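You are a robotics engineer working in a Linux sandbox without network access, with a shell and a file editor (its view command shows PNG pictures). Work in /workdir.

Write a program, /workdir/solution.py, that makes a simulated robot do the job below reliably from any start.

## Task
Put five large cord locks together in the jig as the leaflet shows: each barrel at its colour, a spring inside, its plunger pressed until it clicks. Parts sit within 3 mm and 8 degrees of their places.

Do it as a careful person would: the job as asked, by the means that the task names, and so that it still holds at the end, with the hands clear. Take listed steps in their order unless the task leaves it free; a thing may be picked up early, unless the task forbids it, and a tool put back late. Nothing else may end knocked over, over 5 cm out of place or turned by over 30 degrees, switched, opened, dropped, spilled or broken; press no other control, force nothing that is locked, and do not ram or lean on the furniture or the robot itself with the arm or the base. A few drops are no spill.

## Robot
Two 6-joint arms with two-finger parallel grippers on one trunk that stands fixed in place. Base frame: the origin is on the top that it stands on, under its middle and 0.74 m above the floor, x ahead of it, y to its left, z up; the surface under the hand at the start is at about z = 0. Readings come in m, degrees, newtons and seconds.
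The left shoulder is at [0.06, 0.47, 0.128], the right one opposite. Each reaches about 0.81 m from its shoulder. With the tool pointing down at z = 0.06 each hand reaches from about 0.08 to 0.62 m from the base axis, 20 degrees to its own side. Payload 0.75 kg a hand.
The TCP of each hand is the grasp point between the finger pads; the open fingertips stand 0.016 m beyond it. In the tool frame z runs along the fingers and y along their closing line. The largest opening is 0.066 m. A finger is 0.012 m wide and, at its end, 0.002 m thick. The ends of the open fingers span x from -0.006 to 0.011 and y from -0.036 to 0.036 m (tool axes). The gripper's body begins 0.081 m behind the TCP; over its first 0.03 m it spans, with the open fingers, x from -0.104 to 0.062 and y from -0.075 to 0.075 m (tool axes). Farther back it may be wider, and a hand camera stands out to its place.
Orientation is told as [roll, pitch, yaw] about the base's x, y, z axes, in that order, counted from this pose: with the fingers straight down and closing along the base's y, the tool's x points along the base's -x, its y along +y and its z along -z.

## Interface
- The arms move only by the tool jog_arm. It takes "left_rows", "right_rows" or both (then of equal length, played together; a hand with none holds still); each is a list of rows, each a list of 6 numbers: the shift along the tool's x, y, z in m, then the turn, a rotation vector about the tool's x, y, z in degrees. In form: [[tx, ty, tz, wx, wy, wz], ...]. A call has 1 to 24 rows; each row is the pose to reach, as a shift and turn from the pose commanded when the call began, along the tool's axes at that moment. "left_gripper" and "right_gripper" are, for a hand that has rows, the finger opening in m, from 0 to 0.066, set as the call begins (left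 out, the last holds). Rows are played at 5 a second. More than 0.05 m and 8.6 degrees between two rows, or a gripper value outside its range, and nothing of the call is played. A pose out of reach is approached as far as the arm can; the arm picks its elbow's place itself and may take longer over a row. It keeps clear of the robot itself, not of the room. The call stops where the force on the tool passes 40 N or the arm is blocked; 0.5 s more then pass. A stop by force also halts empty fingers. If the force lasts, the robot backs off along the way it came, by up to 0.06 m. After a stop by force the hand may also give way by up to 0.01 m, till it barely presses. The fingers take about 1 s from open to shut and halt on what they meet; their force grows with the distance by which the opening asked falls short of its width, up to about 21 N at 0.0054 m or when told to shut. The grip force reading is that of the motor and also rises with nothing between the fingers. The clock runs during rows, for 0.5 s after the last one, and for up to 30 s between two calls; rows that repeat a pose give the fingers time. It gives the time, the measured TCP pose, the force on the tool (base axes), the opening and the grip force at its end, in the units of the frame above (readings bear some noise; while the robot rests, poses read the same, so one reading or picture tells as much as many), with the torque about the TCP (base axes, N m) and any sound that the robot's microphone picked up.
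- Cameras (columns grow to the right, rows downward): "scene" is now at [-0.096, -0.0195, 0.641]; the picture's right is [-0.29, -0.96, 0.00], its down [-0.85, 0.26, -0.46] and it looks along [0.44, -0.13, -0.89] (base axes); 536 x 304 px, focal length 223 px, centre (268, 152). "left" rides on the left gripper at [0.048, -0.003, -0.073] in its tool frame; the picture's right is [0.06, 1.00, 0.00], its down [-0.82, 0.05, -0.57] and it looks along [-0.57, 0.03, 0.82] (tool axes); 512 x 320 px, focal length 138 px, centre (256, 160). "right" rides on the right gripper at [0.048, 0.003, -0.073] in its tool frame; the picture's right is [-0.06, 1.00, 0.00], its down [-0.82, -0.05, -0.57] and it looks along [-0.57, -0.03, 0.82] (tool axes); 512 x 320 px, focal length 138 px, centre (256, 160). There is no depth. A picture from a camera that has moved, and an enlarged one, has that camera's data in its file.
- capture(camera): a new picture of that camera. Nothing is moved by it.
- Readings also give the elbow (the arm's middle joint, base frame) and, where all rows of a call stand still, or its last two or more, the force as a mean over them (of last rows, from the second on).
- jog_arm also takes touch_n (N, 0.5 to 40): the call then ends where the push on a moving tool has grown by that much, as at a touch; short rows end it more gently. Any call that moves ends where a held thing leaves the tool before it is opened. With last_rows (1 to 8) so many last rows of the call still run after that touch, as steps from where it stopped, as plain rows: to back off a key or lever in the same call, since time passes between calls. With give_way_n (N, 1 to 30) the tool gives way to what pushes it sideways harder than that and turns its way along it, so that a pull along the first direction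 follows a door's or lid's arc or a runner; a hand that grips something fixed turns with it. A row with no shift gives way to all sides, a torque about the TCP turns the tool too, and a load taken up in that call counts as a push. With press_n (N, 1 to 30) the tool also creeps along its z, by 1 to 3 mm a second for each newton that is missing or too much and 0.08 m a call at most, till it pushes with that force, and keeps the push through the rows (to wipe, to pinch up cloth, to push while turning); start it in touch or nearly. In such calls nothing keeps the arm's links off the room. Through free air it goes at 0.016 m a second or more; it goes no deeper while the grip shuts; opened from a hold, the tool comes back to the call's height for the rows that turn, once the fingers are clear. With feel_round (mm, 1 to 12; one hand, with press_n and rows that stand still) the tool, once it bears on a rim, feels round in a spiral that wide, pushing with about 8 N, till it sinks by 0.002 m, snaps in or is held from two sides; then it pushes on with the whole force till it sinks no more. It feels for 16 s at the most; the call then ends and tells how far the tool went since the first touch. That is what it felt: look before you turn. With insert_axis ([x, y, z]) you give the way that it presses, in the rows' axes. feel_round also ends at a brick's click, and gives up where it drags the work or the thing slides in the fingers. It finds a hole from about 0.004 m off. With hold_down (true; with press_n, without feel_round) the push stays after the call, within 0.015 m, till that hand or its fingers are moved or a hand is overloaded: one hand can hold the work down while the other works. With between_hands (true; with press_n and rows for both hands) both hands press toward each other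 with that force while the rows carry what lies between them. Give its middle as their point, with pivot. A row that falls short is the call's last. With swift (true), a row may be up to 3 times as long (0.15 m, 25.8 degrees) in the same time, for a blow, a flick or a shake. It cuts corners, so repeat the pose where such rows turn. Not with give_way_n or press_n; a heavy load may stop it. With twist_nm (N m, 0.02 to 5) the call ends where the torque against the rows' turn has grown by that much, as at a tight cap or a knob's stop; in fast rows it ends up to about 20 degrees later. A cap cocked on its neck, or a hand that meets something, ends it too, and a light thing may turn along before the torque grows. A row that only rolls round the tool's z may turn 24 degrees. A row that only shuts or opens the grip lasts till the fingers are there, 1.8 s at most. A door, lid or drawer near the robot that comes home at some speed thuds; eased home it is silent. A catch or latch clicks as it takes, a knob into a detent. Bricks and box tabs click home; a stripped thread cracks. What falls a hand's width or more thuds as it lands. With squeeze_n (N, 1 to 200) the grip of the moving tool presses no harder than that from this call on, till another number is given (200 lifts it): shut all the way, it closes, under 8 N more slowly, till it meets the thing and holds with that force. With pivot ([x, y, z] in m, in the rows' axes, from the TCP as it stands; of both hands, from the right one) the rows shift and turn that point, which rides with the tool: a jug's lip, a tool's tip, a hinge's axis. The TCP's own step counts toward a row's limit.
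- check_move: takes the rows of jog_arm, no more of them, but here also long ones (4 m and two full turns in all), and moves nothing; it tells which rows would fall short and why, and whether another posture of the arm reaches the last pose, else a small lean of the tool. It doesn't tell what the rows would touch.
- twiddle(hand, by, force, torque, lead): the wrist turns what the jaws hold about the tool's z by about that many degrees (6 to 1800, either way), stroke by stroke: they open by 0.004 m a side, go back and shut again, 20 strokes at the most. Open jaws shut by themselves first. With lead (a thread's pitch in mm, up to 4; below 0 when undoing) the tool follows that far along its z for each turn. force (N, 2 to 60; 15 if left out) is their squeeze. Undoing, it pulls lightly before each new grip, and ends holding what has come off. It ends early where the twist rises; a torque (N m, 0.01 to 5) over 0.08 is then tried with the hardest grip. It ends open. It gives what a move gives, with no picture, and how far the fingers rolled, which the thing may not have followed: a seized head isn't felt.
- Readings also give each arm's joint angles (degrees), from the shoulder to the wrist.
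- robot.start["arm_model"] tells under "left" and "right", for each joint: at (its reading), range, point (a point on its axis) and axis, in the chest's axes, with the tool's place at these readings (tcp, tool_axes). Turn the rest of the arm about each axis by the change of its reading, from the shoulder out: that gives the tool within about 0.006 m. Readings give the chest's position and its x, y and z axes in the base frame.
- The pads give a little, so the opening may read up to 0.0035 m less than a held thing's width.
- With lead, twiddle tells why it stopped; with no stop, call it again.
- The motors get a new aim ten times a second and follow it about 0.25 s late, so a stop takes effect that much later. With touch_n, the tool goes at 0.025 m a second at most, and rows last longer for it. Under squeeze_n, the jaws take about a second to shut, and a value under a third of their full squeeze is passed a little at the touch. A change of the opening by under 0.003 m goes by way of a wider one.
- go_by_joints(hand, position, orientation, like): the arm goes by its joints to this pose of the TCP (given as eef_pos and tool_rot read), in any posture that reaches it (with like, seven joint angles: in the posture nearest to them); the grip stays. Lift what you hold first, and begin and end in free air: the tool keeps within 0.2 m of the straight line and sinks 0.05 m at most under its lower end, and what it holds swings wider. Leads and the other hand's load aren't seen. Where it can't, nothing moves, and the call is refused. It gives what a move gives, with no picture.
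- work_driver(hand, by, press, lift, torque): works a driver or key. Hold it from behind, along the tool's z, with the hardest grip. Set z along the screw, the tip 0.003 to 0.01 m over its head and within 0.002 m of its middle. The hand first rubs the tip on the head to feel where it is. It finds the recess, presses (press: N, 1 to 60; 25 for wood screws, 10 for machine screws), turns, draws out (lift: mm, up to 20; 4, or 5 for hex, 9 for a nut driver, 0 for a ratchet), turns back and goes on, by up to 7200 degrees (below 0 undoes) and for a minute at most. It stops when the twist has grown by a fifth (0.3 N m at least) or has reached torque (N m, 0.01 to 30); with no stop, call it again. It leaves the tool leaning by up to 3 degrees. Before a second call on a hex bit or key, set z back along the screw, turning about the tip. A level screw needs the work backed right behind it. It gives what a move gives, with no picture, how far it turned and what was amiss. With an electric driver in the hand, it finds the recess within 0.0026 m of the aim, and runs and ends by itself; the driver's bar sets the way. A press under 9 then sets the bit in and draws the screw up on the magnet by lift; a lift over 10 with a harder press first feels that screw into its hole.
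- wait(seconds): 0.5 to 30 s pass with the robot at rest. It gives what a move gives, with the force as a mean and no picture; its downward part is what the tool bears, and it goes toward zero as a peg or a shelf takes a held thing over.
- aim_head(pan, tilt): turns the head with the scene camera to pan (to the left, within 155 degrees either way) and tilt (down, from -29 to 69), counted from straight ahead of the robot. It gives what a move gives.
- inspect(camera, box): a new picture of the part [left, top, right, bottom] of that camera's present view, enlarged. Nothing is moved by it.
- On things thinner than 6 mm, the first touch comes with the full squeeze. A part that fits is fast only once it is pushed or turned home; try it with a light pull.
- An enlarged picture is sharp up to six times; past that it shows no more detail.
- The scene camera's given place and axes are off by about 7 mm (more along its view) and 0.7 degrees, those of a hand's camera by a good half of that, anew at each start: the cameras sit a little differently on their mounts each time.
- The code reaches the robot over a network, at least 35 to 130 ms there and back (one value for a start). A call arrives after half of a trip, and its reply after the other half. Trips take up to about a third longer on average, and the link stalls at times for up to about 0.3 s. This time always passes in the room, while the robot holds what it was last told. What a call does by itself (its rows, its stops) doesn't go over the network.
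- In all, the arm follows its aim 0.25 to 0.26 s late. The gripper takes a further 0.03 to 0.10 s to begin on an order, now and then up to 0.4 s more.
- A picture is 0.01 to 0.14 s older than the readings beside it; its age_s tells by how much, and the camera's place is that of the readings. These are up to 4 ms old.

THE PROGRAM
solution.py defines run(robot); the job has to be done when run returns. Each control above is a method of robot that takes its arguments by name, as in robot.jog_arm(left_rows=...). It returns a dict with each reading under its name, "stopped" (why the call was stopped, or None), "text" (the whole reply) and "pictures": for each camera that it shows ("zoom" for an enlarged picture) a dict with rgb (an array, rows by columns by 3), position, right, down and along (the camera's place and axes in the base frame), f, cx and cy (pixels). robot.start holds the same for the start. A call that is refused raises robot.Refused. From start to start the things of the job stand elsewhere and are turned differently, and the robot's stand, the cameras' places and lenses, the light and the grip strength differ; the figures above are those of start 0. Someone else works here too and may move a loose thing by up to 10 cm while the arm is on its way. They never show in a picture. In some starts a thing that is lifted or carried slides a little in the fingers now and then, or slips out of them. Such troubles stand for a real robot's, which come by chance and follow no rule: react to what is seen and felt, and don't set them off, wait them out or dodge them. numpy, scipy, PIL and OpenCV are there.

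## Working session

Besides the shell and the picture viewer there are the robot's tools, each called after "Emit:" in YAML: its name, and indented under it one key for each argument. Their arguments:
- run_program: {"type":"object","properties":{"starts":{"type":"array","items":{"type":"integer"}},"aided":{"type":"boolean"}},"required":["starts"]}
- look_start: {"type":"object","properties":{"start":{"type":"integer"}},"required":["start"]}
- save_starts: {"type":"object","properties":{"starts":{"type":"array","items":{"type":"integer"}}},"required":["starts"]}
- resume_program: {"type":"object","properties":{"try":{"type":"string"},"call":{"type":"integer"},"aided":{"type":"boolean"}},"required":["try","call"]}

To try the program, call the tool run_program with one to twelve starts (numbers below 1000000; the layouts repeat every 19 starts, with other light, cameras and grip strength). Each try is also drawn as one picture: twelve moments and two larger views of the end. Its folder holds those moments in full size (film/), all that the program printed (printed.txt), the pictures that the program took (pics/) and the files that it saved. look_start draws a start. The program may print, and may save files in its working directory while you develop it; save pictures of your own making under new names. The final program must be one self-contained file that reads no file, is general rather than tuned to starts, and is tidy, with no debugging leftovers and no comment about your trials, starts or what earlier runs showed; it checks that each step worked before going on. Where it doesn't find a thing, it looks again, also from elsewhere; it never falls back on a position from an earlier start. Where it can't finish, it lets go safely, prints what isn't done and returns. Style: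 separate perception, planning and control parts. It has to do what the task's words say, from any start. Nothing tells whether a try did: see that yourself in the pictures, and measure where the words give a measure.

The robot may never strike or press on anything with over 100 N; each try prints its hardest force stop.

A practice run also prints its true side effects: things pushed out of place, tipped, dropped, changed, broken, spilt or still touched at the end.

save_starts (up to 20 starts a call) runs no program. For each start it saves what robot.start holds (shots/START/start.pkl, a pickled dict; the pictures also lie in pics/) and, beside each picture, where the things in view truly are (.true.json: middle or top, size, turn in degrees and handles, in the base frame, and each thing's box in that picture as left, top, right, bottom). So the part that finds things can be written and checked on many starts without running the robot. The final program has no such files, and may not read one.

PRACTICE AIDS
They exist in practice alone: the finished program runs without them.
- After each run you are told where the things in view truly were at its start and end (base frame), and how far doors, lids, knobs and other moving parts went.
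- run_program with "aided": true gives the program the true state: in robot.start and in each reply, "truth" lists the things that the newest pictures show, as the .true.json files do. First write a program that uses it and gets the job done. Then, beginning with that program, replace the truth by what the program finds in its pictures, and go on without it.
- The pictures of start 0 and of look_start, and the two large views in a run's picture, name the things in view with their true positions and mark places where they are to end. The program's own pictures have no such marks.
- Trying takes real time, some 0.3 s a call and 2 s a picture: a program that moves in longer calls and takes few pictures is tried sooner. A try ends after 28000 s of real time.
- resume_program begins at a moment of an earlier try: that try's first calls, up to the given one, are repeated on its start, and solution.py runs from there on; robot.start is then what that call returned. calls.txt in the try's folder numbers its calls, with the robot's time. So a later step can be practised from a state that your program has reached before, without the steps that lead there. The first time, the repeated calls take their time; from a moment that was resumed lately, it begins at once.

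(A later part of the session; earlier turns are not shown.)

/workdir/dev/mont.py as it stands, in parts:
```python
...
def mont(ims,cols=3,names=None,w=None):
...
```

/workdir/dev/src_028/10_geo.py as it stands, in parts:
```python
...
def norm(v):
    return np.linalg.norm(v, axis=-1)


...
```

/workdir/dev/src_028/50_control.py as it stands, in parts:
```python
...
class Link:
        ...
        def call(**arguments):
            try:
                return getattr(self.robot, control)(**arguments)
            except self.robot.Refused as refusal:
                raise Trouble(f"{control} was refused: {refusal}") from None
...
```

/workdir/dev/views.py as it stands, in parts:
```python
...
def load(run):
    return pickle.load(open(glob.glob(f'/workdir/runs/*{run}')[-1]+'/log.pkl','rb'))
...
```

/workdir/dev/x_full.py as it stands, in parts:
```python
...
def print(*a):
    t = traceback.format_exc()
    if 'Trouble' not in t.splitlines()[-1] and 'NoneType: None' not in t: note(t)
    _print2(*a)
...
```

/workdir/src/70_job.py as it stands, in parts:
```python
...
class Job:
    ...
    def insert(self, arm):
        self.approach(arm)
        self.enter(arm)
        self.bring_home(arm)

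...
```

View /workdir/runs/029_start1003/film.png

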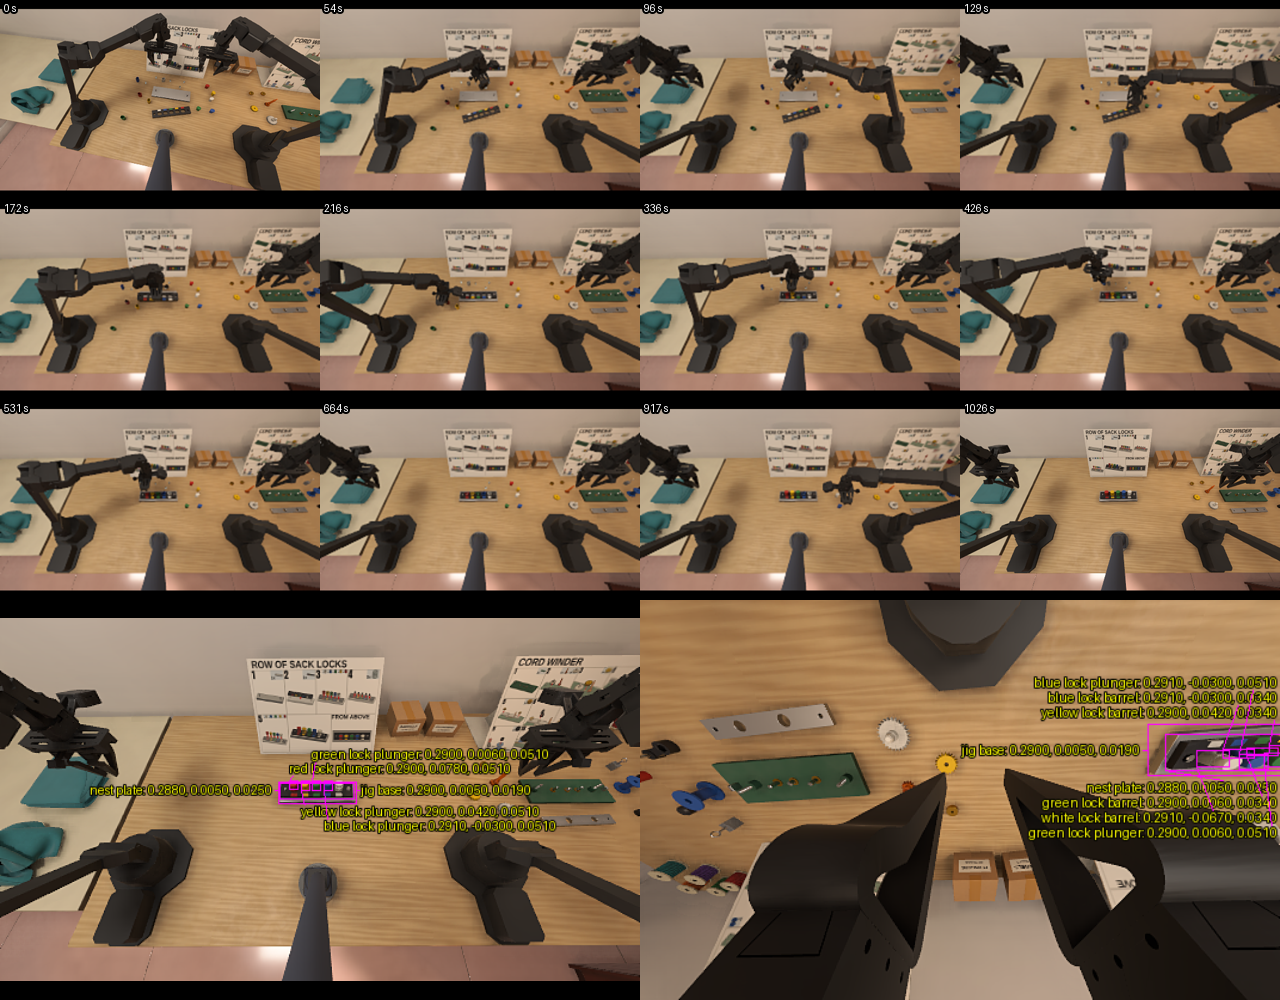

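```bash
cd /workdir; ls runs/029_start1005 runs/029_start1005/film; ls runs/029_start1005/pics | wc -l; head -5 runs/029_start1005/calls.txt | cut -c1-200; cat dev/sel.py; cat runs/029_start1005/printed.txt
```

```text
runs/029_start1005:
calls.txt
film
film.png
pics
printed.txt
solution.py

runs/029_start1005/film:
00_0s.png
01_66s.png
02_100s.png
03_151s.png
04_191s.png
05_269s.png
06_339s.png
07_476s.png
08_597s.png
09_834s.png
10_976s.png
11_1129s.png
368
1 1.6 s wait
2 2.8 s jog_arm
3 3.6 s go_by_joints
4 5.2 s wait
5 6.4 s jog_arm
# usage: sel.py run call call ... -> montage of the fits at these calls (the last n per call with -n)
import sys,pickle,glob,cv2,numpy as np
sys.path.insert(0,'/workdir/dev'); from mont import mont
d=sorted(glob.glob(f'/workdir/runs/*{sys.argv[1]}'))[-1]
start,calls,fits,notes=pickle.load(open(d+'/log.pkl','rb'))
F=[f for c in sys.argv[2:] for f in [f for f in fits if f['call']==int(c)][-2:]]
s=0.75 if len(F)>9 else 1
cv2.imwrite('/workdir/dev/m.png',mont([cv2.resize(cv2.imdecode(f['jpg'],1),(int(512*s),int(320*s)),interpolation=cv2.INTER_AREA) for f in F],4 if s<1 else 3,[f"{f['call']} {f['name']} {f['q']:.2f}" for f in F]))
Again: the fingers don't come down round the spring for the blue lock.
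All five locks are put together.
```

```bash
cd /workdir; cat > dev/last.py <<'E'
import sys,glob,cv2,numpy as np
sys.path.insert(0,'/workdir/dev'); from mont import mont
ds=sorted(glob.glob(f'/workdir/runs/{sys.argv[1]}_start*'))
ims=[];lab=[]
for d in ds:
    p=sorted(glob.glob(d+'/pics/*zoom*.png'))[-1]
    ims.append(cv2.resize(cv2.imread(p),(384,240),interpolation=cv2.INTER_AREA)); lab.append(d.split('_')[-1]+' '+p.split('/')[-1])
cv2.imwrite('/workdir/dev/m.png',mont(ims,4,lab))
E
python3 dev/last.py 029; ls runs/029_start1005/pics | tail -8; awk '{print $1,$2,$4}' runs/029_start1005/calls.txt | awk '{printf "%s:%s ", $1, substr($3,1,4)} END {print ""}' | fold -w 200 | sed -n 14,26p
```

```text
660_zoom.json
660_zoom.png
663_zoom.json
663_zoom.png
664_zoom.json
664_zoom.png
676_zoom.json
676_zoom.png
 302:jog_ 303:insp 304:jog_ 305:jog_ 306:jog_ 307:jog_ 308:jog_ 309:insp 310:jog_ 311:insp 312:insp 313:jog_ 314:jog_ 315:insp 316:insp 317:jog_ 318:jog_ 319:jog_ 320:jog_ 321:jog_ 322:insp 323:jog_ 3
24:insp 325:jog_ 326:jog_ 327:jog_ 328:jog_ 329:insp 330:jog_ 331:jog_ 332:jog_ 333:jog_ 334:jog_ 335:insp 336:jog_ 337:insp 338:insp 339:jog_ 340:jog_ 341:jog_ 342:insp 343:insp 344:jog_ 345:jog_ 346
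:jog_ 347:jog_ 348:jog_ 349:insp 350:jog_ 351:go_b 352:jog_ 353:jog_ 354:insp 355:jog_ 356:jog_ 357:insp 358:jog_ 359:wait 360:jog_ 361:jog_ 362:jog_ 363:go_b 364:aim_ 365:wait 366:insp 367:insp 368:i
nsp 369:insp 370:insp 371:insp 372:insp 373:insp 374:insp 375:insp 376:insp 377:insp 378:jog_ 379:jog_ 380:insp 381:jog_ 382:jog_ 383:jog_ 384:insp 385:jog_ 386:jog_ 387:jog_ 388:jog_ 389:insp 390:jog
_ 391:insp 392:insp 393:jog_ 394:jog_ 395:jog_ 396:jog_ 397:insp 398:insp 399:jog_ 400:jog_ 401:jog_ 402:jog_ 403:jog_ 404:insp 405:jog_ 406:jog_ 407:insp 408:jog_ 409:jog_ 410:jog_ 411:jog_ 412:jog_ 
413:insp 414:jog_ 415:jog_ 416:jog_ 417:jog_ 418:jog_ 419:insp 420:jog_ 421:jog_ 422:insp 423:insp 424:jog_ 425:jog_ 426:jog_ 427:insp 428:insp 429:jog_ 430:jog_ 431:jog_ 432:jog_ 433:jog_ 434:insp 43
5:jog_ 436:jog_ 437:insp 438:jog_ 439:jog_ 440:jog_ 441:jog_ 442:insp 443:jog_ 444:jog_ 445:jog_ 446:jog_ 447:jog_ 448:jog_ 449:insp 450:jog_ 451:jog_ 452:insp 453:insp 454:jog_ 455:jog_ 456:jog_ 457:
jog_ 458:jog_ 459:insp 460:insp 461:jog_ 462:jog_ 463:jog_ 464:jog_ 465:jog_ 466:jog_ 467:jog_ 468:jog_ 469:insp 470:insp 471:jog_ 472:jog_ 473:jog_ 474:jog_ 475:jog_ 476:jog_ 477:jog_ 478:jog_ 479:jo
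g_ 480:insp 481:jog_ 482:insp 483:jog_ 484:jog_ 485:jog_ 486:jog_ 487:jog_ 488:insp 489:jog_ 490:jog_ 491:insp 492:jog_ 493:jog_ 494:jog_ 495:jog_ 496:jog_ 497:insp 498:jog_ 499:insp 500:insp 501:jog_
 502:jog_ 503:jog_ 504:jog_ 505:jog_ 506:jog_ 507:jog_ 508:jog_ 509:insp 510:insp 511:jog_ 512:jog_ 513:jog_ 514:jog_ 515:jog_ 516:jog_ 517:jog_ 518:jog_ 519:jog_ 520:insp 521:jog_ 522:go_b 523:jog_ 5
24:insp 525:jog_ 526:jog_ 527:jog_ 528:jog_ 529:jog_ 530:insp 531:jog_ 532:jog_ 533:jog_ 534:jog_ 535:jog_ 536:jog_ 537:insp 538:jog_ 539:insp 540:insp 541:jog_ 542:jog_ 543:jog_ 544:jog_ 545:insp 546
:insp 547:jog_ 548:insp 549:insp 550:jog_ 551:jog_ 552:jog_ 553:jog_ 554:jog_ 555:jog_ 556:jog_ 557:jog_ 558:jog_ 559:insp 560:jog_ 561:go_b 562:jog_ 563:insp 564:jog_ 565:jog_ 566:jog_ 567:insp 568:j
og_ 569:jog_ 570:jog_ 571:jog_ 572:jog_ 573:insp 574:jog_ 575:insp 576:insp 577:jog_ 578:jog_ 579:jog_ 580:insp 581:insp 582:jog_ 583:jog_ 584:jog_ 585:jog_ 586:jog_ 587:jog_ 588:jog_ 589:jog_ 590:ins
```

View /workdir/dev/m.png

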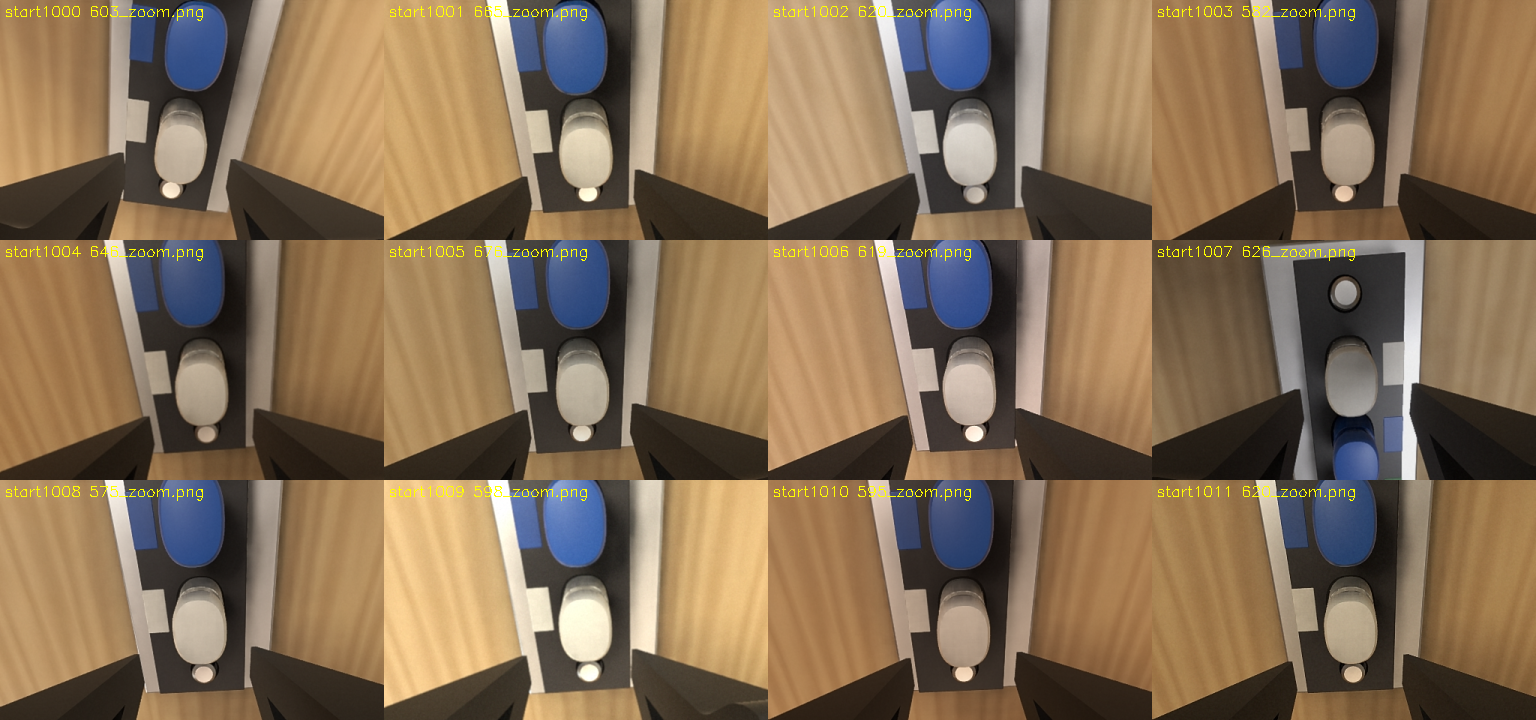

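```bash
cd /workdir; cat > dev/bycall.py <<'E'
# usage: bycall.py run call... -> the zoom pictures taken at these inspect calls
import sys,glob,cv2,re
sys.path.insert(0,'/workdir/dev'); from mont import mont
def pics(d):
    ins=[int(l.split()[0]) for l in open(d+'/calls.txt') if 'inspect' in l]
    ps=sorted(glob.glob(d+'/pics/*zoom.png'),key=lambda p:int(p.split('/')[-1].split('_')[0]))
    assert len(ins)==len(ps),(len(ins),len(ps))
    return dict(zip(ins,ps))
if __name__=='__main__':
    d=sorted(glob.glob(f'/workdir/runs/*{sys.argv[1]}'))[-1]; P=pics(d)
    cs=[int(c) for c in sys.argv[2:]]
    cv2.imwrite('/workdir/dev/m.png',mont([cv2.resize(cv2.imread(P[c]),(512,320)) for c in cs],3,[str(c) for c in cs]))
E
python3 dev/bycall.py 029_start1005 354 357 380 384 389 398; sed -n 350,364p runs/029_start1005/calls.txt
```

```text
350 631.9 s jog_arm
351 632.7 s go_by_joints
352 638.3 s jog_arm
353 642.8 s jog_arm
354 642.9 s inspect
355 646.7 s jog_arm
356 648.3 s jog_arm
357 648.3 s inspect
358 650.2 s jog_arm
359 651.8 s wait
360 654.2 s jog_arm
361 659.7 s jog_arm
362 663.7 s jog_arm
363 664.4 s go_by_joints
364 665.5 s aim_head
```

View /workdir/dev/m.png

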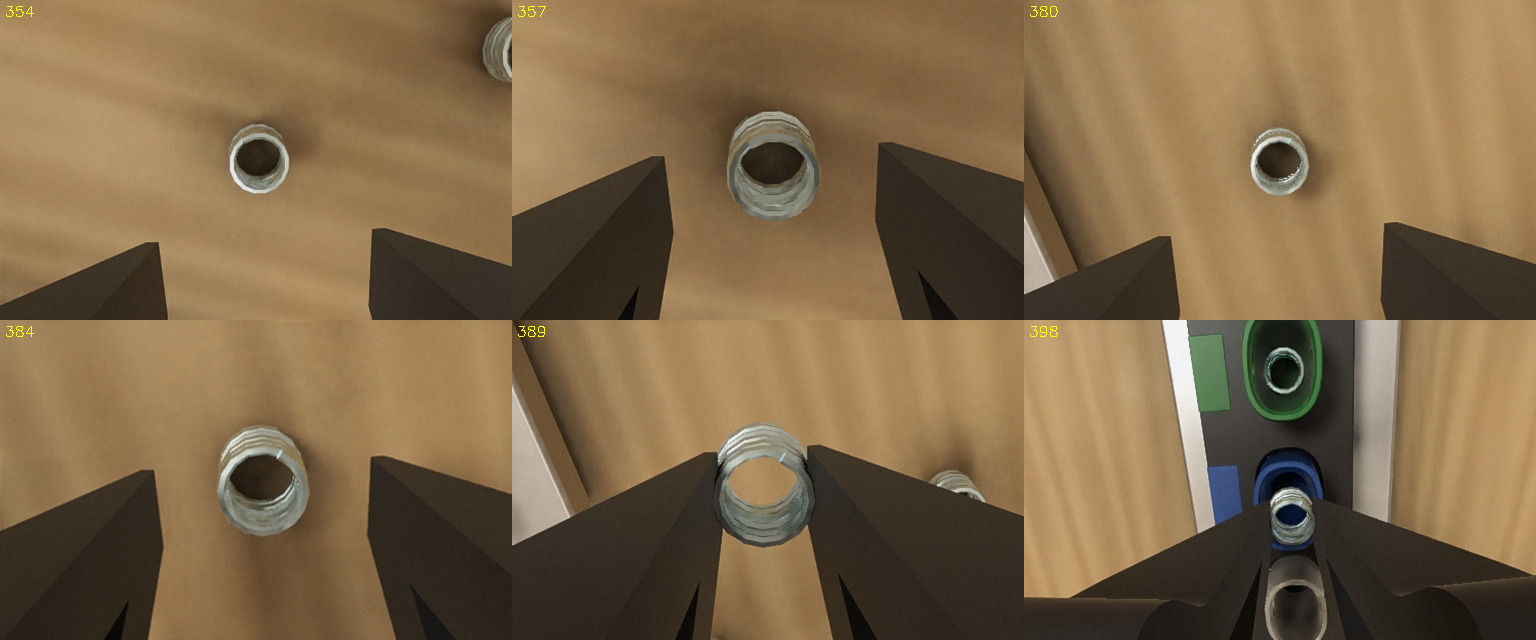

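```bash
cd /workdir; cat > dev/springs.py <<'E'
import sys,glob,cv2,json,numpy as np
sys.path.insert(0,'/workdir/dev'); from mont import mont; from bycall import pics
J={1000:(.34,.255),1001:(.34,.055),1002:(.267,.048),1003:(.29,.005),1004:(.34,-.045),1005:(.34,.055),1006:(.34,-.045),1007:(.24,-.045),1008:(.34,.005),1009:(.34,.005),1010:(.34,.055),1011:(.24,-.045)}
ims=[];lab=[]
for s,(x,y) in J.items():
    d=f'/workdir/runs/029_start{s}'; P=pics(d)
    kinds={int(l.split()[0]):l.split()[3] for l in open(d+'/calls.txt')}
    n=max(kinds); got=[]
    for k in range(5):
        seat=np.array([x+(0.005-0.0025*k)*(s==1002),y+0.072-0.036*k]); best=[]
        for c,p in P.items():
            j=json.load(open(p[:-4]+'.json'))
            pos=np.array(j['position'])
            # a lone picture after two or three moves, camera over the seat
            if np.linalg.norm(pos[:2]-seat)<0.022 and kinds[c-1]=='jog_arm' and kinds[c+1]!='inspect' and all(kinds[c-i]=='jog_arm' for i in (2,3,4)) and 0.35*n<c<0.8*n:
                best.append((np.linalg.norm(pos[:2]-seat),c))
        if best:
            c=min(best)[1]; im=cv2.imread(P[c]); h,w=im.shape[:2]
            ims.append(cv2.resize(im[h//2-80:h//2+80,w//2-80:w//2+80],(150,150))); lab.append(f'{s} {c}')
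        else: ims.append(np.zeros((150,150,3),np.uint8)); lab.append(f'{s} none')
cv2.imwrite('/workdir/dev/m.png',mont(ims,10,lab))
E
python3 dev/springs.py
```

```text
(no output)
```

View /workdir/dev/m.png

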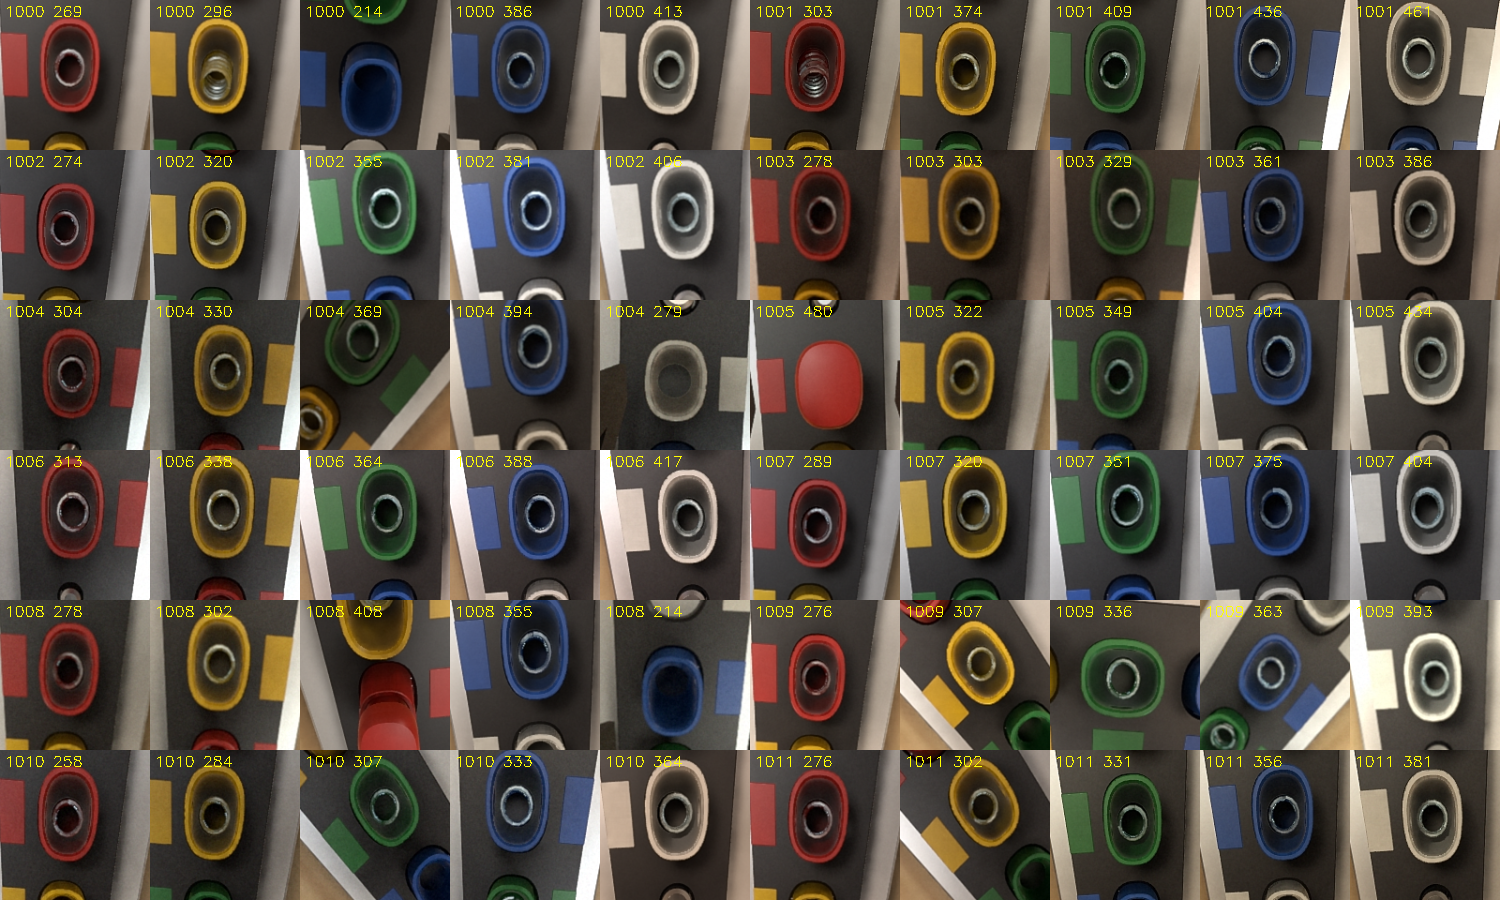

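```bash
cd /workdir; cat > dev/springs2.py <<'E'
import sys,glob,cv2,json,numpy as np
sys.path.insert(0,'/workdir/dev'); from mont import mont; from bycall import pics
want=[(1000,(.34,.291),297,345),(1000,(.34,.255),340,370),(1001,(.34,.127),304,355),(1004,(.34,-.117),395,430),(1005,(.34,.127),260,305),(1008,(.34,.005),303,340),(1008,(.34,-.067),356,395)]
ims=[];lab=[]
for s,seat,a,b in want:
    d=f'/workdir/runs/029_start{s}'; P=pics(d)
    cs=[c for c,p in P.items() if a<=c<=b and np.linalg.norm(np.array(json.load(open(p[:-4]+'.json'))['position'])[:2]-seat)<0.03]
    for c in cs[-1:]:
        ims.append(cv2.resize(cv2.imread(P[c]),(320,200))); lab.append(f'{s} {c}')
    print(s,seat,cs)
cv2.imwrite('/workdir/dev/m.png',mont(ims,4,lab))
E
python3 dev/springs2.py
```

```text
1000 (0.34, 0.291) [299, 335]
1000 (0.34, 0.255) [360]
1001 (0.34, 0.127) [306, 343]
1004 (0.34, -0.117) [420]
1005 (0.34, 0.127) [274, 275, 280, 281, 287, 288, 294]
1008 (0.34, 0.005) [327]
1008 (0.34, -0.067) [382]
```

View /workdir/dev/m.png

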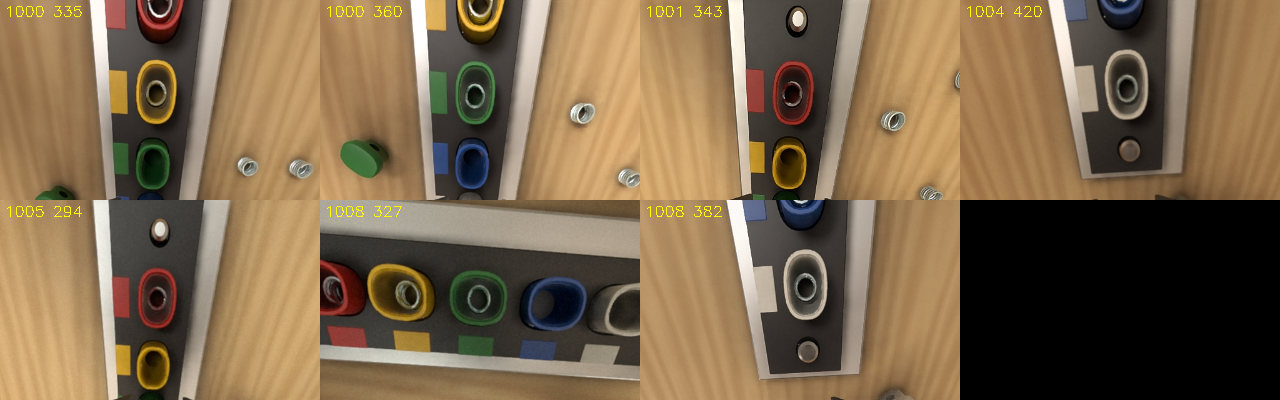

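```bash
cd /workdir; cat > dev/again.py <<'E'
import sys,glob,cv2,json,numpy as np
sys.path.insert(0,'/workdir/dev'); from mont import mont; from bycall import pics
ims=[];lab=[]
for s in range(1000,1012):
    d=f'/workdir/runs/029_start{s}'; P=pics(d)
    k={int(l.split()[0]):l.split()[3] for l in open(d+'/calls.txt')}
    ws=[c for c in k if k[c]=='wait' and c>12 and k[c-1]!='aim_head' and c<max(k)-6]
    print(s,ws,[k[c-1] for c in ws],'surveys',sum(v=='aim_head' for v in k.values()))
    for c in ws:
        if c-1 in P: ims.append(cv2.resize(cv2.imread(P[c-1]),(384,240))); lab.append(f'{s} {c-1}')
cv2.imwrite('/workdir/dev/m.png',mont(ims,3,lab))
E
python3 dev/again.py; md5sum solution.py runs/029_start1011/solution.py
```

```text
1000 [] [] surveys 1
1001 [67] ['inspect'] surveys 2
1002 [279] ['inspect'] surveys 2
1003 [125] ['inspect'] surveys 2
1004 [] [] surveys 1
1005 [359] ['jog_arm'] surveys 2
1006 [133] ['inspect'] surveys 2
1007 [] [] surveys 1
1008 [] [] surveys 1
1009 [] [] surveys 1
1010 [] [] surveys 1
1011 [453] ['inspect'] surveys 2
b4761dbe650bbf1072c75e84182b5b0a  solution.py
b4761dbe650bbf1072c75e84182b5b0a  runs/029_start1011/solution.py
```

View /workdir/dev/m.png

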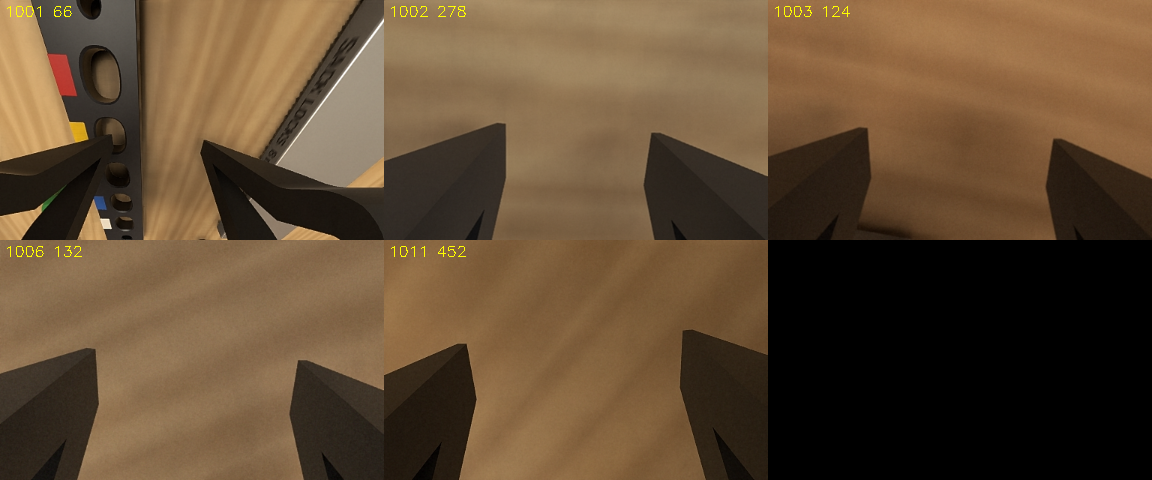

